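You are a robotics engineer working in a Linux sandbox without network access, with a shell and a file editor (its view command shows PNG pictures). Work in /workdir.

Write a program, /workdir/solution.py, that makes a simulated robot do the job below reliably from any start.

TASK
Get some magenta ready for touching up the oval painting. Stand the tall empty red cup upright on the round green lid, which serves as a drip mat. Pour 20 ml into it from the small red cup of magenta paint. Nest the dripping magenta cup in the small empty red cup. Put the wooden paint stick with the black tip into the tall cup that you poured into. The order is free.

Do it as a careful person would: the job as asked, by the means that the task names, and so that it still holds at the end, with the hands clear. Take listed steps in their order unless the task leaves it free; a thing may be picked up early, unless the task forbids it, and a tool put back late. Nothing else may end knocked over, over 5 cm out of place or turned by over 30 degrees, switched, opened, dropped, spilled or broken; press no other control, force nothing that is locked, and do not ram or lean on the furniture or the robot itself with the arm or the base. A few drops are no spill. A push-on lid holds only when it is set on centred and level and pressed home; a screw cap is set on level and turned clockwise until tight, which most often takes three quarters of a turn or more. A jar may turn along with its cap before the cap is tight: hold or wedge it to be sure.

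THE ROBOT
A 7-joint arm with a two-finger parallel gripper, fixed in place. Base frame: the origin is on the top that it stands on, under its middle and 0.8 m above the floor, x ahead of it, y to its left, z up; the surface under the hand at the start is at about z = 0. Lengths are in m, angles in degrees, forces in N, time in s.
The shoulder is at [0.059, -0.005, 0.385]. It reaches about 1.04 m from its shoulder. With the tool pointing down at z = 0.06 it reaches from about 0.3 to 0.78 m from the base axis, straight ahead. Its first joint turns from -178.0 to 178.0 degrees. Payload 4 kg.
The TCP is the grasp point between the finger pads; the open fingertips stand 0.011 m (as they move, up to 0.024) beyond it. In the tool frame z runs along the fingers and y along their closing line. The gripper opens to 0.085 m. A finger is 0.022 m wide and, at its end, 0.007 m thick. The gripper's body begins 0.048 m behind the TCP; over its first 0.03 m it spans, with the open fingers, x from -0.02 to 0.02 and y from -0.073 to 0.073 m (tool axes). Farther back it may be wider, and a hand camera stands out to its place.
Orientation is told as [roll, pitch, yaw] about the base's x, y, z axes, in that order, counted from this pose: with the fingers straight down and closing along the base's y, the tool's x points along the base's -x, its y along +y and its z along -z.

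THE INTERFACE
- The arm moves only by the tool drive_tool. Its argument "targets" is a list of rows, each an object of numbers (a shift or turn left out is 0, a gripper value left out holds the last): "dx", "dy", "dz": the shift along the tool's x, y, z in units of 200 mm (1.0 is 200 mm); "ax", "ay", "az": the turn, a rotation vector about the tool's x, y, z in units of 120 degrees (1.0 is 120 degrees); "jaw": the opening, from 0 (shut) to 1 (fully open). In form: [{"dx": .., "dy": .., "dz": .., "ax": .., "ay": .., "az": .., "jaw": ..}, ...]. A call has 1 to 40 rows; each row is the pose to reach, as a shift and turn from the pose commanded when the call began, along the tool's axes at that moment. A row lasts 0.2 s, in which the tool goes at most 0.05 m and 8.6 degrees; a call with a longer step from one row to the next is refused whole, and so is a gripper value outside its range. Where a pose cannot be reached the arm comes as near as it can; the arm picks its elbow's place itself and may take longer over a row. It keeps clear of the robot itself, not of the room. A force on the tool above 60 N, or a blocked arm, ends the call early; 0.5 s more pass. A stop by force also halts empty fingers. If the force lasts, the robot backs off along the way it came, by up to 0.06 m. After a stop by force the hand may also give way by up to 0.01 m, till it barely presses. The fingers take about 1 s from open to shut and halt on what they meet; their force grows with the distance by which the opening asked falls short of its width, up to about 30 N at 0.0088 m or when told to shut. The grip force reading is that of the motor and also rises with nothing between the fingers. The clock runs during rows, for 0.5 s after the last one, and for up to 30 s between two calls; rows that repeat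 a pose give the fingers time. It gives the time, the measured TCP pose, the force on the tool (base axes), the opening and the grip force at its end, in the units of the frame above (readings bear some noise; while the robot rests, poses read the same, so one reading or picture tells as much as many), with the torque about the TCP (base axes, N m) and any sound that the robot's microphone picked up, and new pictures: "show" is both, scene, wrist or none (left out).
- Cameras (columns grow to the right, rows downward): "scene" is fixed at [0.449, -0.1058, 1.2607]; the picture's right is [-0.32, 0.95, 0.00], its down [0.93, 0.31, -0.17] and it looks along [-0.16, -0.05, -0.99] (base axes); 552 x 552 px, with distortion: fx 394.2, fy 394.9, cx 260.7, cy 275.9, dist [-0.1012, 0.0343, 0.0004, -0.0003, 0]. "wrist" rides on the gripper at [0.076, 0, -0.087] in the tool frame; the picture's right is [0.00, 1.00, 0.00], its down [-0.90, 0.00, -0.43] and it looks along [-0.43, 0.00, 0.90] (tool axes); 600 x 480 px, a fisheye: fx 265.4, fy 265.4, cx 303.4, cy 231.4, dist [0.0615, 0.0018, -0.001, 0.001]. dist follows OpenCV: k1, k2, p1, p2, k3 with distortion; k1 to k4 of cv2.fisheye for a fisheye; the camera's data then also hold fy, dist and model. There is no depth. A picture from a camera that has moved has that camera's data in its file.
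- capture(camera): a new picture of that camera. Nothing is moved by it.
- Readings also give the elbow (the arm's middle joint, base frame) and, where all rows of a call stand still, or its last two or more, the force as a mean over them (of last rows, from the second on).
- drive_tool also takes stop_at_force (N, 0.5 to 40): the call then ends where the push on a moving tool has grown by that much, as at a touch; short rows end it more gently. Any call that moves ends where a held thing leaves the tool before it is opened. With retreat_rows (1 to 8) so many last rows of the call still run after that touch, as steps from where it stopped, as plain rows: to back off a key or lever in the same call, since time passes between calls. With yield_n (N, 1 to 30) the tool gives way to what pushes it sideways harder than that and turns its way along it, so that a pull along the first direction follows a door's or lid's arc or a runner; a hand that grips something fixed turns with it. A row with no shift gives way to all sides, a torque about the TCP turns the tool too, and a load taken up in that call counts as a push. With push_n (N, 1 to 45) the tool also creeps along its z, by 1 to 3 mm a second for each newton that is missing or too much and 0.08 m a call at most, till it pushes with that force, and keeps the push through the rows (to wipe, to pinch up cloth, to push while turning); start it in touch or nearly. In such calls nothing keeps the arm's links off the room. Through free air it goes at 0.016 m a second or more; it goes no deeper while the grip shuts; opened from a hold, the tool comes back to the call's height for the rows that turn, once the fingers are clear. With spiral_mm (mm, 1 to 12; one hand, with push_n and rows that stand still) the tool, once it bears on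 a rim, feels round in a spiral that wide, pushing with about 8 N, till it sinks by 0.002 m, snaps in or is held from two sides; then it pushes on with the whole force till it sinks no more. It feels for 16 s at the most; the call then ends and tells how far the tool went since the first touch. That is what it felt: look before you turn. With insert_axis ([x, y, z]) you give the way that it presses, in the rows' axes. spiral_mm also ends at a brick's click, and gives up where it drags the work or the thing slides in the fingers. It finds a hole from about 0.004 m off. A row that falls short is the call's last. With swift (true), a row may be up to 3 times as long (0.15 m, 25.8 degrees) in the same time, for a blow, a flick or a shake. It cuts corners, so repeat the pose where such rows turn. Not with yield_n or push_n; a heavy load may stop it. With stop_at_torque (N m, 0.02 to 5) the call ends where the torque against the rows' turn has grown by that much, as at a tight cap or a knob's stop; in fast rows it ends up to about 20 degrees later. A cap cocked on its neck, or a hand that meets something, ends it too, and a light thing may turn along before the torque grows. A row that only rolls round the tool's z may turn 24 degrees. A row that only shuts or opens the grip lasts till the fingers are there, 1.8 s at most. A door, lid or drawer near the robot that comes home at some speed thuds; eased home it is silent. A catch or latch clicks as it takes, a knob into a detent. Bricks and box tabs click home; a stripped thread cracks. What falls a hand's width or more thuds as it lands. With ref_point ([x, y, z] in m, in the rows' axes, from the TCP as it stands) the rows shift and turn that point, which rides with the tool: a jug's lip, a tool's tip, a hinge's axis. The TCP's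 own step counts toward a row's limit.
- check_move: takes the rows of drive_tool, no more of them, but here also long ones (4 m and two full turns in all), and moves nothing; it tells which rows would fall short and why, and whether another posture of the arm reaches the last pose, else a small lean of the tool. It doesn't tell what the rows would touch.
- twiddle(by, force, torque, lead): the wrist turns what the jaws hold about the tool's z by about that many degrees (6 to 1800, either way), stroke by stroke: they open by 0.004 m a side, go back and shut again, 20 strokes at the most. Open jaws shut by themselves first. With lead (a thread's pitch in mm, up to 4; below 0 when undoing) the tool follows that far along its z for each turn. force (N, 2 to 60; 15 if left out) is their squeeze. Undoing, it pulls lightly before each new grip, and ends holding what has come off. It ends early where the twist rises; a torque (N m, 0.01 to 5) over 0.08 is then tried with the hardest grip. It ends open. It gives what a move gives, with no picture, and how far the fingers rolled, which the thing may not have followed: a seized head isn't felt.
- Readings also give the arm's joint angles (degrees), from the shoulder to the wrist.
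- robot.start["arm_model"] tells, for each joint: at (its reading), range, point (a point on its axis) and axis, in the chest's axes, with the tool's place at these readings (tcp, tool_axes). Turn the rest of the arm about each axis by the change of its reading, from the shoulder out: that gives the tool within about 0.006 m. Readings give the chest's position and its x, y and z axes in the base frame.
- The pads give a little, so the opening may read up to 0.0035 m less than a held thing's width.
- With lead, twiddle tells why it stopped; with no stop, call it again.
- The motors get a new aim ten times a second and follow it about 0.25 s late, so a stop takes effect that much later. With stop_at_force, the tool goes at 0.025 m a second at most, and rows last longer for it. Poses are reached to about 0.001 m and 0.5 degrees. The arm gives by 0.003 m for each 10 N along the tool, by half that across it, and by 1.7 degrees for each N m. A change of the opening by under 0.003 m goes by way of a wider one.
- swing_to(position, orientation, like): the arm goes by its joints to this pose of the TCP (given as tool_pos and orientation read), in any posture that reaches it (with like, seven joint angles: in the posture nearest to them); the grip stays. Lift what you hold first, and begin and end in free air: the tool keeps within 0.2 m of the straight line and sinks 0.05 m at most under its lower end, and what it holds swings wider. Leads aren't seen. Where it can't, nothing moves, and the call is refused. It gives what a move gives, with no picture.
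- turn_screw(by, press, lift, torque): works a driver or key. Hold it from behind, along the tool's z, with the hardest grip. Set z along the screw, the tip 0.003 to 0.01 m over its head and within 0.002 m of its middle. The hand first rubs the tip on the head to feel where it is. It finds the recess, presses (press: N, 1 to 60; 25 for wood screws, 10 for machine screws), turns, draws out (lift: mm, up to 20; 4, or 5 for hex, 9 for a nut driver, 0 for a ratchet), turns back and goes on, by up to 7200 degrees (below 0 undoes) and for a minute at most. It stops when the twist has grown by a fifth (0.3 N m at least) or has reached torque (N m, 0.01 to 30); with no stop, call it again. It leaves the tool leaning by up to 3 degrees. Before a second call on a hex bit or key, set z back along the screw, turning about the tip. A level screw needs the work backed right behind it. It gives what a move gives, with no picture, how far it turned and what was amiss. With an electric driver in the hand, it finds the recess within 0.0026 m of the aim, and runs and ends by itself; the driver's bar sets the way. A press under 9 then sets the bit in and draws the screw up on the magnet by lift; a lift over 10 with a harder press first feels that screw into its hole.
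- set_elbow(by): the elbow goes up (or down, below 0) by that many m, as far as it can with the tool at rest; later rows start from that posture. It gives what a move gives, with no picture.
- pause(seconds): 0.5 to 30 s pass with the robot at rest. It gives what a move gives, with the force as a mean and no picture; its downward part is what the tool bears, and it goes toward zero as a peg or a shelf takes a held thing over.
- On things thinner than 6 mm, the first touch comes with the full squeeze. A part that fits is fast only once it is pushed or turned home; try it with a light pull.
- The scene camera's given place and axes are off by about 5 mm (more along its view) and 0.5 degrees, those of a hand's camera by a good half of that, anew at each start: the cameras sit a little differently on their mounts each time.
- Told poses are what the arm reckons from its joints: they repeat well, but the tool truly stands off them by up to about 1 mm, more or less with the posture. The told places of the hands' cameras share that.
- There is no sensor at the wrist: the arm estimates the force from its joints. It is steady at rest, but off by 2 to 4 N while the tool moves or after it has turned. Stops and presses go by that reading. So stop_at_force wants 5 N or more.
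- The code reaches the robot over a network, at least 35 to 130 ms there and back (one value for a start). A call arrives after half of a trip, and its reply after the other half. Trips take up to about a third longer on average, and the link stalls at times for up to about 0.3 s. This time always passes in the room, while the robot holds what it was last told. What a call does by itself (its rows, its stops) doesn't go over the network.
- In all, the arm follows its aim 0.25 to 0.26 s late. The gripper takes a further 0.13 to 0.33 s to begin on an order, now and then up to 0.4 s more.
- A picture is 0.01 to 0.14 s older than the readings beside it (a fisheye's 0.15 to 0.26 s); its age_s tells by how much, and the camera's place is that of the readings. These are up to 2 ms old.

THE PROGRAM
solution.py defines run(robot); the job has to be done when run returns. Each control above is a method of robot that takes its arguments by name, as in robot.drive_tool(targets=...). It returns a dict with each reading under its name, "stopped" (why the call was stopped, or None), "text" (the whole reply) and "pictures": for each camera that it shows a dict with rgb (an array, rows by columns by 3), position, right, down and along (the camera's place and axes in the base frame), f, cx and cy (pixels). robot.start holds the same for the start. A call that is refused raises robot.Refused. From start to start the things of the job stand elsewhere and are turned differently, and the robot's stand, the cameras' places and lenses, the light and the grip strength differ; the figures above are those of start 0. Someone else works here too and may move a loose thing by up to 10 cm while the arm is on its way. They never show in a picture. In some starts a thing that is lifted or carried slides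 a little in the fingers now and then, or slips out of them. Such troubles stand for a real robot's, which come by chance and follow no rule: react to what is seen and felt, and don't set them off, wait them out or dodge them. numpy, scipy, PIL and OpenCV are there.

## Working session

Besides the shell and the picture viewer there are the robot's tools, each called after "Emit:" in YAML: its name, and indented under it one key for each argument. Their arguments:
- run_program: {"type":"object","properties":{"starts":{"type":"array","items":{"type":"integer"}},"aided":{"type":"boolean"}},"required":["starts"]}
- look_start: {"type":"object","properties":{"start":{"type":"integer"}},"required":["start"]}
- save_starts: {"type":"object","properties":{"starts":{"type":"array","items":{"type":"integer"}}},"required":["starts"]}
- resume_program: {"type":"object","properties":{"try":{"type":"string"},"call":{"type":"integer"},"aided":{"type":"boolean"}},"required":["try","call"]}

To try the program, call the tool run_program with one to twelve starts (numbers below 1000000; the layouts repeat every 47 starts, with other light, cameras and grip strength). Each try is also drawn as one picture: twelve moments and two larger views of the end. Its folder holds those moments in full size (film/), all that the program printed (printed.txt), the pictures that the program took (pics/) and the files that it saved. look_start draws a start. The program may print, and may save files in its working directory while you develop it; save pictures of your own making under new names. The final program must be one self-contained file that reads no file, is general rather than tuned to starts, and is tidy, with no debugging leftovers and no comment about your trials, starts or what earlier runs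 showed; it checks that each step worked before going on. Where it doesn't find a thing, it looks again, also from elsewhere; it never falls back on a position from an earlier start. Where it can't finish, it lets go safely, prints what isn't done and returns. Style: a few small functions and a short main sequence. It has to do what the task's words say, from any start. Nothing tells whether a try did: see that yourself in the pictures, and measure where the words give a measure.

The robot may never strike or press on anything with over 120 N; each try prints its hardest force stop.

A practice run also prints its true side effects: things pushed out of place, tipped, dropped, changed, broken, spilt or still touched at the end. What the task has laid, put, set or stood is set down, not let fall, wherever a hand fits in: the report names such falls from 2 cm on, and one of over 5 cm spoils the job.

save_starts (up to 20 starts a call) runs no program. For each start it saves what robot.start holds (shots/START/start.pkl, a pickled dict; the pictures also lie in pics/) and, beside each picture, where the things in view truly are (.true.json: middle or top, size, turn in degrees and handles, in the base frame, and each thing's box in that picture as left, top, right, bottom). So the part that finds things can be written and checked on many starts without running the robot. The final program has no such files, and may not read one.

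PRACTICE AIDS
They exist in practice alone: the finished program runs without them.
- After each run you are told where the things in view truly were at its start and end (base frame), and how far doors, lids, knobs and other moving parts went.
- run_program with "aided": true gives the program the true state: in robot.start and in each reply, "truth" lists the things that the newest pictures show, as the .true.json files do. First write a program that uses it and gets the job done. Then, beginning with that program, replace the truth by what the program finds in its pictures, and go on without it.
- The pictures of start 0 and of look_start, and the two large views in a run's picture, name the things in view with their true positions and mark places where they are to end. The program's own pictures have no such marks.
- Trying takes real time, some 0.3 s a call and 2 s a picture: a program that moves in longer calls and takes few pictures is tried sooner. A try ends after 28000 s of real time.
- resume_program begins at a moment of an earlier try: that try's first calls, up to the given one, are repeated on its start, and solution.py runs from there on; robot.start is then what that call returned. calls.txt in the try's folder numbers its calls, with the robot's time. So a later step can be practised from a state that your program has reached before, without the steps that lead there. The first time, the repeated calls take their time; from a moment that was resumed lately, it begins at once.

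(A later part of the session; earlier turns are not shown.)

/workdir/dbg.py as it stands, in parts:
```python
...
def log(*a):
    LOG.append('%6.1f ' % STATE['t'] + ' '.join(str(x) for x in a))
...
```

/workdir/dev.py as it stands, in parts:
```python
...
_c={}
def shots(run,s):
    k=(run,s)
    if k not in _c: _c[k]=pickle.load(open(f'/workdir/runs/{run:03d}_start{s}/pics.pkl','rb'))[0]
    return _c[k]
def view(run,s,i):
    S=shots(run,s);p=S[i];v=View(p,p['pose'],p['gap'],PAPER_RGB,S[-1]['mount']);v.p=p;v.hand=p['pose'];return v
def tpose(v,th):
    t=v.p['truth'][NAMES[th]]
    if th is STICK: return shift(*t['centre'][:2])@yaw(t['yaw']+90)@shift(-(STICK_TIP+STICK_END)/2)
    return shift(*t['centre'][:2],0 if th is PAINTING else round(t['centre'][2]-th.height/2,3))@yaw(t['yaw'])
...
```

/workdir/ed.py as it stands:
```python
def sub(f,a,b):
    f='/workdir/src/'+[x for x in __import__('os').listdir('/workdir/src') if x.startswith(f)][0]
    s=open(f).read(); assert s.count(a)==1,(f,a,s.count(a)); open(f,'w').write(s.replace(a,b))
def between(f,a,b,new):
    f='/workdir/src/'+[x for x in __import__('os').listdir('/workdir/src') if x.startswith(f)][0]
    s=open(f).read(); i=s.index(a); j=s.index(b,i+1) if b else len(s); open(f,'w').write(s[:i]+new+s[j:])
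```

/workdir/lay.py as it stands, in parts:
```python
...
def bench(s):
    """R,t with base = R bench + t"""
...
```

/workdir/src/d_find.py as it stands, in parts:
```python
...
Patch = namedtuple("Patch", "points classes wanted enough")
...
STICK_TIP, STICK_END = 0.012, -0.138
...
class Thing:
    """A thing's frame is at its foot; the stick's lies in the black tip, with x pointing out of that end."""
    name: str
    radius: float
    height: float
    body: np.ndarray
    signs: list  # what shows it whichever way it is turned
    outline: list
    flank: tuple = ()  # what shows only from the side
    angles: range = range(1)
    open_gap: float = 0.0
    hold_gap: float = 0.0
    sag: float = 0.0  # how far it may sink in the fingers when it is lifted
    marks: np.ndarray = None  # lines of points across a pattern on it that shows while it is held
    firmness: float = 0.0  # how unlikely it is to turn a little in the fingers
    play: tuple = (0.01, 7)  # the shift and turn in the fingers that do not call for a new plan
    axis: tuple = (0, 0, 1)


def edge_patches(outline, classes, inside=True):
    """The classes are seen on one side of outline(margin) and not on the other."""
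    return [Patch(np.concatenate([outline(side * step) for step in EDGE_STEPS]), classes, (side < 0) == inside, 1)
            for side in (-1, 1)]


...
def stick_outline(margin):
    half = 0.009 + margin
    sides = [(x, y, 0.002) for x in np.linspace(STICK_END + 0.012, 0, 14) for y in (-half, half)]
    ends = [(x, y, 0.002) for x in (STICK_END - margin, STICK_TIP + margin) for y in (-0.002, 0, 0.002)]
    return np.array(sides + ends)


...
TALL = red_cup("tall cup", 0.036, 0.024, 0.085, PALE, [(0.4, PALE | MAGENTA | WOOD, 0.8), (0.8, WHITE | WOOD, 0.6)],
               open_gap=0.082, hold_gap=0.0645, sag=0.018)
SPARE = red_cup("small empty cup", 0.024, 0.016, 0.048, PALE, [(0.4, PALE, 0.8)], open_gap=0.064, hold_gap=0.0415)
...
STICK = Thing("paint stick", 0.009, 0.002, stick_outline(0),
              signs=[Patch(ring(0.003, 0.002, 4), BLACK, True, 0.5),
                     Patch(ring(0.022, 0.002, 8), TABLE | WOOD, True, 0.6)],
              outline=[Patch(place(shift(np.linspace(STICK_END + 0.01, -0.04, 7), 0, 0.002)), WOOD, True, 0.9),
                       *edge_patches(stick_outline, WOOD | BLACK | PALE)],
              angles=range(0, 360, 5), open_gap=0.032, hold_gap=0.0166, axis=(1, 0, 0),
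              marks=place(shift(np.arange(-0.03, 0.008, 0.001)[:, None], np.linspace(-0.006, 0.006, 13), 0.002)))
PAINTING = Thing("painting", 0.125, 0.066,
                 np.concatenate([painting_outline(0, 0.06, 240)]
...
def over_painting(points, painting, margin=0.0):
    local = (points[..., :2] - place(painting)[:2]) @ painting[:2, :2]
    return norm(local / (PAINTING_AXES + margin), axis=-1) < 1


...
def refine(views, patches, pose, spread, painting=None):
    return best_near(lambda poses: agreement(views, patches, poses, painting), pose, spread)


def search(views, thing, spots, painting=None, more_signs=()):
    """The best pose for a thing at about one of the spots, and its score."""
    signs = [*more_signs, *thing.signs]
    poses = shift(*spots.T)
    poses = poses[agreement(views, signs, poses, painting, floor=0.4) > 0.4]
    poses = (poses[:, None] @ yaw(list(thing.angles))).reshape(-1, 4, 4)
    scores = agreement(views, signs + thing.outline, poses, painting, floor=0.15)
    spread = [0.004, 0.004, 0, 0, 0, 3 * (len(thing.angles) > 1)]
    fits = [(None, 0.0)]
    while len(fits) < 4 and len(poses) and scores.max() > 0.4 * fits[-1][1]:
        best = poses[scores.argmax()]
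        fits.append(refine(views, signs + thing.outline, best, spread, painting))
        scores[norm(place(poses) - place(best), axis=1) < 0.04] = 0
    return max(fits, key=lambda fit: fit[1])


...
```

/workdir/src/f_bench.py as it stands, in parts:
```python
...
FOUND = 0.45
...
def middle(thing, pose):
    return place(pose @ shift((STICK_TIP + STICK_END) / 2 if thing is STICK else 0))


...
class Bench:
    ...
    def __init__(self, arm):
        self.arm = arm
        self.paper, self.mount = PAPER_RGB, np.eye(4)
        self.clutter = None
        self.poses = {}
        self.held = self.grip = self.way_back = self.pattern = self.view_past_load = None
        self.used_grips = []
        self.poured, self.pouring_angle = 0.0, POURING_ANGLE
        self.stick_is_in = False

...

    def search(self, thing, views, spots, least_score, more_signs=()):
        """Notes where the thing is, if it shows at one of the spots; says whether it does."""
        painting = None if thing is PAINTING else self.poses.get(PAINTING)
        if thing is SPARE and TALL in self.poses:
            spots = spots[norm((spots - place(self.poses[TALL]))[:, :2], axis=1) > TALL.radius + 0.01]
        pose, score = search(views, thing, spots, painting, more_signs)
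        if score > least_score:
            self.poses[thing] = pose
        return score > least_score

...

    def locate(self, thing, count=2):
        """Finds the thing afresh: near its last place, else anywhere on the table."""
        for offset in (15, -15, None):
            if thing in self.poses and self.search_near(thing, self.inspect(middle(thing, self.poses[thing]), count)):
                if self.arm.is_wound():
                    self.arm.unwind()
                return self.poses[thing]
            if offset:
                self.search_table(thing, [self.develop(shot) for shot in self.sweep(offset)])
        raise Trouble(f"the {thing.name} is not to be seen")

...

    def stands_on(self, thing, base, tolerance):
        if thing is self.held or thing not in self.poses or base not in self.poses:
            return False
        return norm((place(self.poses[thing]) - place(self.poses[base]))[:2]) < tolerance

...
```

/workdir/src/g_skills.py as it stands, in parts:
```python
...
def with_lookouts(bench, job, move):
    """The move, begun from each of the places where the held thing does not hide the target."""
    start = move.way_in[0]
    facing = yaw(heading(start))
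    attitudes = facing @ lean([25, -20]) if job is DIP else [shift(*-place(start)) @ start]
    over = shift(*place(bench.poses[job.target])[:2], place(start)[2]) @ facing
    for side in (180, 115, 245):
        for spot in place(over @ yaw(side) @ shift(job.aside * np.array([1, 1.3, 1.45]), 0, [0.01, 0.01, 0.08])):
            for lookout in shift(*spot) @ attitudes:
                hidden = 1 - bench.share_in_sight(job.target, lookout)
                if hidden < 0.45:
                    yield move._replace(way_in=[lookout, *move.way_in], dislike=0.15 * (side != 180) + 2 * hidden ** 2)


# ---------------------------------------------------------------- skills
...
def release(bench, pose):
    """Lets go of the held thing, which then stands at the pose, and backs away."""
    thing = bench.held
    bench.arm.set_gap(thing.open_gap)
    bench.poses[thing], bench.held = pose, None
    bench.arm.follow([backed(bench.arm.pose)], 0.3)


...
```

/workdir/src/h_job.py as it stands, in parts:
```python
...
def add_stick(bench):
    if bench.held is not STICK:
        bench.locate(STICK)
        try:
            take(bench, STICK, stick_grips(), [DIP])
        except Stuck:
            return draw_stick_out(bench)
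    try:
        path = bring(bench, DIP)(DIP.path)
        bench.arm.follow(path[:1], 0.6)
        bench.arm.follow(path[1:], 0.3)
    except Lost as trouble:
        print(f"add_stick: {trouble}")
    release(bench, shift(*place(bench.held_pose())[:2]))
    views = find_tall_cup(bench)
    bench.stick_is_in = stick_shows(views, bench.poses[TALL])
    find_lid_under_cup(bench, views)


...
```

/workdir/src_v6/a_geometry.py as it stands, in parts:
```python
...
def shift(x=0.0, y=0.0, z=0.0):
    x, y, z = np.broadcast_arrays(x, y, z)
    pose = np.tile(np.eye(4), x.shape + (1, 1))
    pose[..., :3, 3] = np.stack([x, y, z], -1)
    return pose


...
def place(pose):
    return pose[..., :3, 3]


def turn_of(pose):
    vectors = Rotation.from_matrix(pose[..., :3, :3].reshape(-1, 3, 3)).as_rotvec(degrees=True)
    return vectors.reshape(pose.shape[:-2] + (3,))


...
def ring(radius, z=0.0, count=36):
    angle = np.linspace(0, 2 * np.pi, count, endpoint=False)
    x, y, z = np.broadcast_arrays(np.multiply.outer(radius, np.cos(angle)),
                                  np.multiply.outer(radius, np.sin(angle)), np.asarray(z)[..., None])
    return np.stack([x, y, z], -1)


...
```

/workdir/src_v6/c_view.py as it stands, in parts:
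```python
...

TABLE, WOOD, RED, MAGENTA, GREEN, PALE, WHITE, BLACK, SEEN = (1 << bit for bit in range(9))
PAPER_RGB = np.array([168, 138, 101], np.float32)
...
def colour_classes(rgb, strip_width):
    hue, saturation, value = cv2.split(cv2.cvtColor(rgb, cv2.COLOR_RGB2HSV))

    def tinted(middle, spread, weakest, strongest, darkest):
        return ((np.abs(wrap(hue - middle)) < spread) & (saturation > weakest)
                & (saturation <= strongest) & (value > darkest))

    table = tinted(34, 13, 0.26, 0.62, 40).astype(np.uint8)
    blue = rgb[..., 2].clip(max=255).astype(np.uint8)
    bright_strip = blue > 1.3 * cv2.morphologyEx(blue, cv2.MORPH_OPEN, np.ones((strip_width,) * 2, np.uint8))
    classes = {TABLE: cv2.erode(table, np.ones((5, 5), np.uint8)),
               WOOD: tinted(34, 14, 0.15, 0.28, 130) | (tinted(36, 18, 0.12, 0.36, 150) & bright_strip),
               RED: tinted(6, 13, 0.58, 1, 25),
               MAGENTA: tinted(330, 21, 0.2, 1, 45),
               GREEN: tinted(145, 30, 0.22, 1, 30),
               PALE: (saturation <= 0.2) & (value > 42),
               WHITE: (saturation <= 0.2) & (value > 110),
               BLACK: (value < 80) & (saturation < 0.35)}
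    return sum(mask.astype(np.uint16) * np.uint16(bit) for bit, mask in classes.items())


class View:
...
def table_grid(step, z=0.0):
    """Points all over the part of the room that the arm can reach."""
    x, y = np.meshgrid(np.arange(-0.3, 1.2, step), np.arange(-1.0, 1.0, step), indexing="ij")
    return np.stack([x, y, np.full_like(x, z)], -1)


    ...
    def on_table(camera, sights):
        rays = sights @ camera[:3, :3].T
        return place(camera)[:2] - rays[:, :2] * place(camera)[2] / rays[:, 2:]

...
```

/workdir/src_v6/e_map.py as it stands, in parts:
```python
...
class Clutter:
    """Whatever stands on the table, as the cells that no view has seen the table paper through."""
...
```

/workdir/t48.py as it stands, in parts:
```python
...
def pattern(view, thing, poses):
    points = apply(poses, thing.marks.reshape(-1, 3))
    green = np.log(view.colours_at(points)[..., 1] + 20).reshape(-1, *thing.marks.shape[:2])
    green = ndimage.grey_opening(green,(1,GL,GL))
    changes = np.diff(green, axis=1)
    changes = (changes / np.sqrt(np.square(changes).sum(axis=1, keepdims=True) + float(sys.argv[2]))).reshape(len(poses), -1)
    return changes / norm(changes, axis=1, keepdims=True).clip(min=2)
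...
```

```bash
cd /workdir && cat > e4.py <<'EOF'
from ed import *
sub('c','TABLE, WOOD, RED, MAGENTA, GREEN, PALE, WHITE, BLACK, SEEN = (1 << bit for bit in range(9))','TABLE, WOOD, STRIP, RED, MAGENTA, GREEN, PALE, WHITE, BLACK, SEEN = (1 << bit for bit in range(10))')
sub('c','''               WOOD: tinted(34, 14, 0.15, 0.28, 130) | (tinted(36, 18, 0.12, 0.36, 150) & bright_strip),
''','''               WOOD: tinted(34, 14, 0.15, 0.28, 130),
               STRIP: bright_strip & (saturation < 0.36) & (value > 140),
''')
sub('d','''Patch(place(shift(np.linspace(STICK_END + 0.01, -0.04, 7), 0, 0.002)), WOOD, True, 0.9),
                       *edge_patches(stick_outline, WOOD | BLACK | PALE)],''','''Patch(place(shift(np.linspace(STICK_END + 0.01, -0.04, 7), 0, 0.002)), STRIP, True, 0.9),
                       *edge_patches(stick_outline, STRIP | BLACK | PALE)],''')
sub('d','''    firmness: float = 0.0  # how unlikely''','''    gloss: int = 1  # highlights narrower than so many points are no part of the pattern
    firmness: float = 0.0  # how unlikely''')
sub('d','''hold_gap=0.0166, axis=(1, 0, 0),
''','''hold_gap=0.0166, axis=(1, 0, 0),
              gloss=4, firmness=0.002, play=(0.035, 15),
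''')
sub('d','''    changes = np.diff(green, axis=1)
''','''    changes = np.diff(ndimage.grey_opening(green, (1, thing.gloss, thing.gloss)), axis=1)
''')
EOF
PYTHONPATH=. python3 e4.py; cat > t49.py <<'EOF'
exec(open('dev.py').read())
import re
for d in sorted(glob.glob(sys.argv[1]))[int(sys.argv[2])::2]:
    run,s=int(d[5:8]),int(d.split('start')[1]); S=shots(run,s); L=open(d+'/log.txt').read()
    V=[view(run,s,i) for i in range(10)]
    C=Clutter(V); spots=table_grid(.008).reshape(-1,3); spots=spots[C.on_table(spots)]
    pa=S[10]['poses']['painting']; T=tpose(V[9],STICK)
    near=norm(spots-place(T),axis=1)<.04
    p,sc=search(V,STICK,spots[near],pa); q,sq=search(V,STICK,spots[~near],pa)
    e=lambda p,T:'-' if p is None else '%.1f/%.1f'%(1e3*norm(middle(STICK,p)-middle(STICK,T)),norm(turn_of(inv(T)@p)))
    o=['survey %.2f (%s) false %.2f'%(sc,e(p,T),sq)]
    k=0
    for m in re.finditer(r'(search|confirm) paint stick pic (\d+)',L):
        i=int(m[2])
        if i==9 or k>3 or (m[1]=='search' and 'TROUBLE' in L[:0]): continue
        k+=1
        W=[view(run,s,j) for j in ((i-1,i) if m[1]=='search' else (i,))]; T=tpose(W[-1],STICK)
        if m[1]=='search':
            g=np.mgrid[-0.15:0.15:0.006, -0.15:0.15:0.006, 0:1].reshape(3, -1).T
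            c=S[i]['poses'].get('paint stick',T)
            p,sc=search(W,STICK,place(c)+g[norm(g,axis=1)<.15],pa)
        else: p,sc=refine(W,STICK.outline,S[i]['poses']['paint stick'],[.003,.003,0,0,0,1.5],pa)
        o.append('%s%d %.2f (%s)'%(m[1][0],i,sc,e(p,T)))
    print(run,s,' | '.join(o),flush=True); _c.clear()
EOF
(python3 t49.py 'runs/05[03]_start*' 0 > o1.txt 2>&1 & python3 t49.py 'runs/05[03]_start*' 1 > o2.txt 2>&1; wait); cat o1.txt o2.txt
```

```text
50 15 survey 0.70 (2.0/0.3) false 0.26 | s40 0.87 (1.6/0.3) | c41 0.98 (1.3/0.0) | c42 0.99 (0.9/0.1)
50 20 survey 0.78 (2.2/0.3) false 0.28 | s36 0.86 (1.7/0.4) | c37 0.93 (1.8/0.2) | c38 0.91 (1.9/0.4) | s45 0.07 (62.5/6.8)
50 23 survey 0.69 (1.7/0.3) false 0.28 | s60 0.81 (2.9/0.2) | c61 0.90 (2.5/0.1) | c62 0.94 (2.0/0.3)
50 27 survey 0.71 (0.5/0.2) false 0.26 | s36 0.82 (1.4/0.1) | c37 0.84 (1.3/0.0) | c38 0.68 (1.4/0.1)
50 3 survey 0.81 (1.4/0.6) false 0.31 | s43 0.87 (1.5/0.2) | c44 0.96 (0.7/0.3) | c45 0.97 (1.1/0.1)
50 54 survey 0.78 (0.9/0.5) false 0.30 | s52 0.86 (0.6/0.2) | c53 0.95 (0.7/0.0) | c54 0.95 (0.4/0.0)
53 29 survey 0.65 (1.8/0.1) false 0.26 | s36 0.77 (3.0/0.6) | c37 0.97 (1.0/0.3) | c38 0.99 (1.2/0.4) | s46 0.15 (38.6/33.7)
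53 31 survey 0.72 (8.1/0.0) false 0.22 | s36 0.75 (4.1/0.0) | c37 0.97 (3.9/0.1) | c38 0.99 (3.9/0.0)
53 34 survey 0.74 (2.4/0.5) false 0.23 | s36 0.82 (2.6/0.1) | c37 0.98 (1.2/0.2) | c38 0.98 (0.7/0.1)
53 42 survey 0.76 (1.4/0.1) false 0.26 | s42 0.80 (1.3/0.0) | c43 0.94 (1.1/0.4) | c44 0.97 (1.4/0.1)
53 82 survey 0.73 (2.1/0.2) false 0.28 | s39 0.88 (1.2/0.7) | c40 0.89 (0.4/0.3) | c41 0.91 (0.6/0.6)
53 92 survey 0.70 (2.9/0.6) false 0.31 | s36 0.87 (1.0/0.3) | c37 0.99 (1.7/0.4) | c38 1.00 (1.5/0.4) | s46 0.12 (103.5/49.3)
50 19 survey 0.80 (1.5/0.0) false 0.24
50 21 survey 0.77 (1.3/0.1) false 0.35 | s36 0.89 (1.3/0.4) | c37 0.98 (2.0/0.9) | c38 1.00 (2.0/0.7)
50 24 survey 0.67 (5.8/0.3) false 0.24 | s42 0.68 (4.4/0.7) | c43 0.99 (2.0/0.0) | c44 0.98 (2.3/0.7) | s46 0.73 (2.9/0.2)
50 28 survey 0.76 (1.6/0.2) false 0.32 | s36 0.85 (1.2/0.0) | c37 0.98 (1.7/0.1) | c38 0.97 (1.3/0.1)
50 47 survey 0.76 (1.5/0.2) false 0.24 | s42 0.83 (1.9/0.3) | c43 0.89 (1.3/0.4) | c44 0.91 (0.8/0.1)
50 9 survey 0.81 (1.0/0.2) false 0.23 | s42 0.87 (1.1/0.1) | c43 0.70 (1.2/0.3) | c44 0.62 (0.5/0.4)
53 30 survey 0.78 (1.2/0.5) false 0.21 | s36 0.87 (0.7/0.4) | c37 0.83 (0.8/0.4) | c38 0.74 (1.0/0.6)
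53 33 survey 0.73 (2.2/0.4) false 0.30 | s42 0.85 (1.7/0.5) | c43 0.98 (1.1/0.2) | c44 0.99 (0.4/0.3) | s51 0.87 (1.4/0.1)
53 40 survey 0.76 (1.6/0.2) false 0.44 | s36 0.85 (1.0/0.3) | c37 0.96 (2.4/0.0) | c38 1.00 (2.3/0.6) | s40 0.86 (1.1/0.2)
53 43 survey 0.70 (3.6/0.1) false 0.29 | s36 0.83 (0.8/0.0) | c37 0.97 (1.3/0.0) | c38 0.99 (0.9/0.3)
53 91 survey 0.83 (1.3/0.1) false 0.29 | s36 0.34 (551.0/61.6) | s46 0.23 (647.7/109.4) | s48 0.35 (552.5/55.2) | s58 0.00 (-)
53 93 survey 0.80 (1.6/0.7) false 0.32 | s35 0.87 (1.0/0.6) | c36 0.96 (0.8/0.4) | c37 0.98 (0.8/0.4)
```

```bash
cd /workdir && cat > t50.py <<'EOF'
exec(open('dev.py').read())
import re,dataclasses
UP=dataclasses.replace(STICK,signs=[Patch(ring(0.003, 0.002, 4), STRIP, True, 0.9), STICK.signs[1]])
g=np.mgrid[-0.15:0.15:0.006, -0.15:0.15:0.006, 0:1].reshape(3, -1).T; g=g[norm(g,axis=1)<.15]
for run,s,I in [(53,29,(46,58,70,72,74)),(53,92,(46,58,60)),(50,20,(45,57,71,73,97,99)),(53,91,(36,48,86,112,140)),(53,33,(42,51)),(49,7,(40,42,44))]:
  S=shots(run,s)
  for i in I:
    W=[view(run,s,j) for j in (i-1,i)]; c=S[i]['poses']['paint stick']; T=tpose(W[-1],STICK); o=[]
    for th in (STICK,UP):
        t=time.time(); p,sc=search(W,th,place(c)+g,S[10]['poses']['painting'])
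        o.append('%.2f err %s %.0fs'%(sc,'-' if p is None else '%.0f/%.0f'%(1e3*norm(middle(STICK,p)-middle(STICK,T)),norm(turn_of(inv(T)@p))),time.time()-t))
    print(run,s,i,o,flush=True)
  _c.clear()
EOF
python3 t50.py > o1.txt 2>&1 & python3 t49.py 'runs/049_start*' 0 > o2.txt 2>&1; wait; python3 t49.py 'runs/049_start*' 1 >> o2.txt; cat o1.txt o2.txt
```

```text
53 29 46 ['0.15 err 39/34 0s', '0.26 err 18/2 0s']
53 29 58 ['0.05 err 59/134 0s', '0.60 err 2/179 0s']
53 29 70 ['0.43 err 615/174 0s', '0.38 err 659/156 1s']
53 29 72 ['0.53 err 631/114 0s', '0.44 err 644/159 1s']
53 29 74 ['0.55 err 603/124 0s', '0.44 err 631/123 1s']
53 92 46 ['0.12 err 103/49 0s', '0.21 err 256/161 0s']
53 92 58 ['0.46 err 271/22 0s', '0.42 err 253/70 1s']
53 92 60 ['0.41 err 266/161 0s', '0.36 err 266/122 1s']
50 20 45 ['0.07 err 62/7 0s', '0.11 err 32/102 0s']
50 20 57 ['0.43 err 551/45 0s', '0.38 err 541/30 0s']
50 20 71 ['0.40 err 552/47 0s', '0.33 err 543/32 0s']
50 20 73 ['0.51 err 584/74 0s', '0.41 err 536/23 1s']
50 20 97 ['0.59 err 452/58 0s', '0.44 err 455/158 1s']
50 20 99 ['0.54 err 454/56 0s', '0.44 err 455/158 1s']
53 91 36 ['0.34 err 551/62 0s', '0.35 err 516/22 0s']
53 91 48 ['0.35 err 553/55 0s', '0.38 err 516/15 1s']
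53 91 86 ['0.33 err 540/52 0s', '0.39 err 527/2 0s']
53 91 112 ['0.48 err 498/83 1s', '0.46 err 528/1 1s']
53 91 140 ['0.43 err 582/45 0s', '0.34 err 535/10 0s']
53 33 42 ['0.85 err 2/1 0s', '0.79 err 2/180 0s']
53 33 51 ['0.87 err 1/0 0s', '0.84 err 1/180 0s']
49 7 40 ['0.43 err 578/107 0s', '0.35 err 564/85 0s']
49 7 42 ['0.36 err 570/106 0s', '0.53 err 619/76 0s']
49 7 44 ['0.39 err 487/43 0s', '0.49 err 617/76 0s']
49 1 survey 0.73 (1.7/0.0) false 0.27 | s38 0.85 (0.8/0.4) | c39 0.98 (1.1/0.4) | c40 0.99 (1.5/0.1)
49 12 survey 0.74 (0.8/0.3) false 0.29 | s36 0.85 (1.3/0.2) | c37 0.98 (1.5/0.0) | c38 0.98 (1.7/0.4)
49 18 survey 0.78 (2.0/0.1) false 0.23 | s55 0.90 (1.6/0.7) | c56 0.83 (1.4/0.4) | c57 0.76 (1.4/0.5)
49 38 survey 0.80 (1.2/0.7) false 0.29 | s54 0.82 (1.7/0.1) | c55 0.92 (0.5/0.0) | c56 0.84 (0.4/0.2)
49 41 survey 0.74 (1.6/0.2) false 0.28 | s36 0.85 (0.6/0.1) | c37 0.98 (1.6/0.2) | c38 0.99 (0.7/0.1) | s40 0.83 (1.3/0.6)
49 6 survey 0.77 (2.0/0.1) false 0.45 | s36 0.88 (1.7/0.0) | c37 0.97 (0.9/0.4) | c38 0.97 (0.9/0.4)
49 11 survey 0.76 (1.6/0.4) false 0.45 | s36 0.84 (1.4/0.3) | c37 0.80 (0.8/0.2) | c38 0.74 (1.0/0.2) | s40 0.80 (1.1/0.2)
49 17 survey 0.71 (3.1/0.5) false 0.31 | s42 0.73 (1.1/0.4) | c43 1.00 (1.3/0.6) | c44 0.99 (1.3/0.7)
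49 2 survey 0.72 (1.8/0.9) false 0.31 | s36 0.83 (1.8/0.3) | c37 0.98 (2.3/0.4) | c38 0.94 (2.5/0.5)
49 4 survey 0.60 (5.9/0.1) false 0.22 | s36 0.71 (2.0/0.8) | c37 0.93 (1.6/0.7) | c38 0.94 (1.5/0.5) | s40 0.76 (4.8/0.0)
49 5 survey 0.81 (1.3/0.4) false 0.30 | s36 0.86 (0.3/0.0) | c37 0.84 (1.8/0.5) | c38 0.87 (1.4/0.8)
49 7 survey 0.76 (0.7/0.2) false 0.28 | s40 0.43 (577.6/106.7) | s42 0.36 (570.5/106.1) | c43 0.00 (532.9/34.1) | s45 0.40 (502.4/0.9)
```

```bash
cd /workdir && cat > e5.py <<'EOF'
from ed import *
sub('d','''def search(views, thing, spots, painting=None, more_signs=()):
    """The best pose for a thing at about one of the spots, and its score."""
    signs = [*more_signs, *thing.signs]
''','''def search(views, thing, signs, spots, painting=None):
    """The best pose for a thing that shows the signs at about one of the spots, and its score."""
''')
sub('d','''PAINTING = Thing("painting"''','''UPTURNED_STICK = [Patch(ring(0.003, 0.002, 4), STRIP, True, 0.9), *STICK.signs[1:]]  # its underside bears no paint
PAINTING = Thing("painting"''')
sub('d','''                       *edge_patches(stick_outline, STRIP | BLACK | PALE)],''','''                       Patch(stick_outline(0.01), TABLE | WOOD, True, 0.6),
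                       *edge_patches(stick_outline, STRIP | BLACK | PALE)],''')
between('f','    def search(self','    def locate(','''    def search(self, thing, signs, views, spots, least_score):
        """Notes where the thing is, if it shows at one of the spots; says whether it does."""
        painting = None if thing is PAINTING else self.poses.get(PAINTING)
        if thing is SPARE and TALL in self.poses:
            spots = spots[norm((spots - place(self.poses[TALL]))[:, :2], axis=1) > TALL.radius + 0.01]
        pose, score = search(views, thing, signs, spots, painting)
        if score > least_score:
            self.poses[thing] = pose
        return score > least_score

    def search_table(self, thing, views):
        self.handled.discard(thing)
        spots = table_grid(0.025 if thing is PAINTING else 0.008).reshape(-1, 3)
        return self.search(thing, [*thing.flank, *thing.signs], views, spots[self.clutter.on_table(spots)], FOUND / 2)

    def search_near(self, thing, views):
        """Looks for the thing as far from its last place as someone may have moved it."""
        spots = np.mgrid[-0.15:0.15:0.006, -0.15:0.15:0.006, 0:1].reshape(3, -1).T
        spots = place(self.poses[thing]) + spots[norm(spots, axis=1) < 0.15]
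        if self.search(thing, thing.signs, views, spots, FOUND):
            return True
        return thing is STICK and thing in self.handled and self.search(thing, UPTURNED_STICK, views, spots, FOUND)

''')
sub('f','''        self.used_grips = []
''','''        self.used_grips = []
        self.handled = set()  # things known to lie where the hand left or lost them
''')
sub('f','''    def stands_on(self''','''    def share_at_risk(self, spot):
        """How much of the place below the spot is painting or lies beyond the table's edge."""
        around = spot + ring(0.07, 0, 12)
        at_risk = ~self.clutter.on_table(around)
        if PAINTING in self.poses:
            at_risk |= over_painting(around, self.poses[PAINTING])
        return at_risk.mean()

    def stands_on(self''')
sub('g','''                if hidden < 0.45:
                    yield move._replace(way_in=[lookout, *move.way_in], dislike=0.15 * (side != 180) + 2 * hidden ** 2)''','''                if hidden < 0.45:
                    risk = bench.share_at_risk(middle(job.thing, lookout @ inv(move.grip)))
                    dislike = 0.15 * (side != 180) + 2 * hidden ** 2 + 0.3 * risk
                    yield move._replace(way_in=[lookout, *move.way_in], dislike=dislike)''')
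sub('g','''    bench.poses[thing], bench.held = pose, None
''','''    bench.poses[thing], bench.held = pose, None
    bench.handled.add(thing)
''')
sub('h','bench.locate(STICK)','bench.locate(STICK, 3)')
EOF
PYTHONPATH=. python3 e5.py; sed -i 's/search(V,STICK,spots/search(V,STICK,STICK.signs,spots/g; s/search(W,STICK,place/search(W,STICK,STICK.signs,place/' t49.py; sed -i 's/for th in (STICK,UP):/for th in (STICK.signs,UPTURNED_STICK):/; s/search(W,th,place/search(W,STICK,th,place/' t50.py
python3 t50.py > o1.txt 2>&1 & python3 t49.py 'runs/0[45][93]_start[1-4]*' 0 > o2.txt 2>&1; wait; cat o1.txt o2.txt; grep -n "def on_table" -A3 src/e_map.py
```

```text
53 29 46 ['0.15 err 38/34 0s', '0.20 err 19/2 0s']
53 29 58 ['0.03 err 60/124 0s', '0.49 err 10/179 0s']
53 29 70 ['0.44 err 615/175 0s', '0.38 err 659/156 1s']
53 29 72 ['0.53 err 631/114 0s', '0.44 err 644/159 1s']
53 29 74 ['0.54 err 603/125 0s', '0.45 err 631/123 1s']
53 92 46 ['0.12 err 103/49 0s', '0.21 err 256/161 0s']
53 92 58 ['0.46 err 271/22 0s', '0.34 err 266/119 1s']
53 92 60 ['0.41 err 266/161 0s', '0.38 err 266/122 1s']
50 20 45 ['0.10 err 38/116 0s', '0.11 err 32/102 0s']
50 20 57 ['0.43 err 551/45 0s', '0.38 err 541/30 0s']
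50 20 71 ['0.40 err 552/47 0s', '0.33 err 543/32 0s']
50 20 73 ['0.42 err 582/68 0s', '0.40 err 540/11 1s']
50 20 97 ['0.59 err 452/58 1s', '0.35 err 501/144 1s']
50 20 99 ['0.55 err 454/56 1s', '0.36 err 489/174 1s']
53 91 36 ['0.33 err 556/37 1s', '0.35 err 559/65 1s']
53 91 48 ['0.34 err 553/55 1s', '0.36 err 556/65 1s']
53 91 86 ['0.38 err 583/45 1s', '0.35 err 558/66 1s']
53 91 112 ['0.48 err 498/83 1s', '0.34 err 511/19 1s']
53 91 140 ['0.43 err 582/45 0s', '0.30 err 559/65 1s']
53 33 42 ['0.85 err 2/1 0s', '0.79 err 2/180 0s']
53 33 51 ['0.87 err 1/0 0s', '0.84 err 1/180 0s']
49 7 40 ['0.43 err 578/107 0s', '0.37 err 565/85 0s']
49 7 42 ['0.38 err 571/106 0s', '0.53 err 619/76 0s']
49 7 44 ['0.39 err 487/43 0s', '0.49 err 617/76 0s']
Traceback (most recent call last):
  File "/workdir/t49.py", line 4, in <module>
    run,s=int(d[5:8]),int(d.split('start')[1]); S=shots(run,s); L=open(d+'/log.txt').read()
                                                  ~~~~~^^^^^^^
  File "<string>", line 23, in shots
FileNotFoundError: [Errno 2] No such file or directory: '/workdir/runs/043_start103/pics.pkl'
24:    def on_table(self, points):
25-        index = np.round((points[..., :2] - self.cells[0, 0, 0, :2]) / self.CELL).astype(int)
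26-        return ndimage.binary_dilation(self.table, iterations=3)[tuple(np.clip(index, 0, np.array(self.table.shape) - 1).T)]
27-
```

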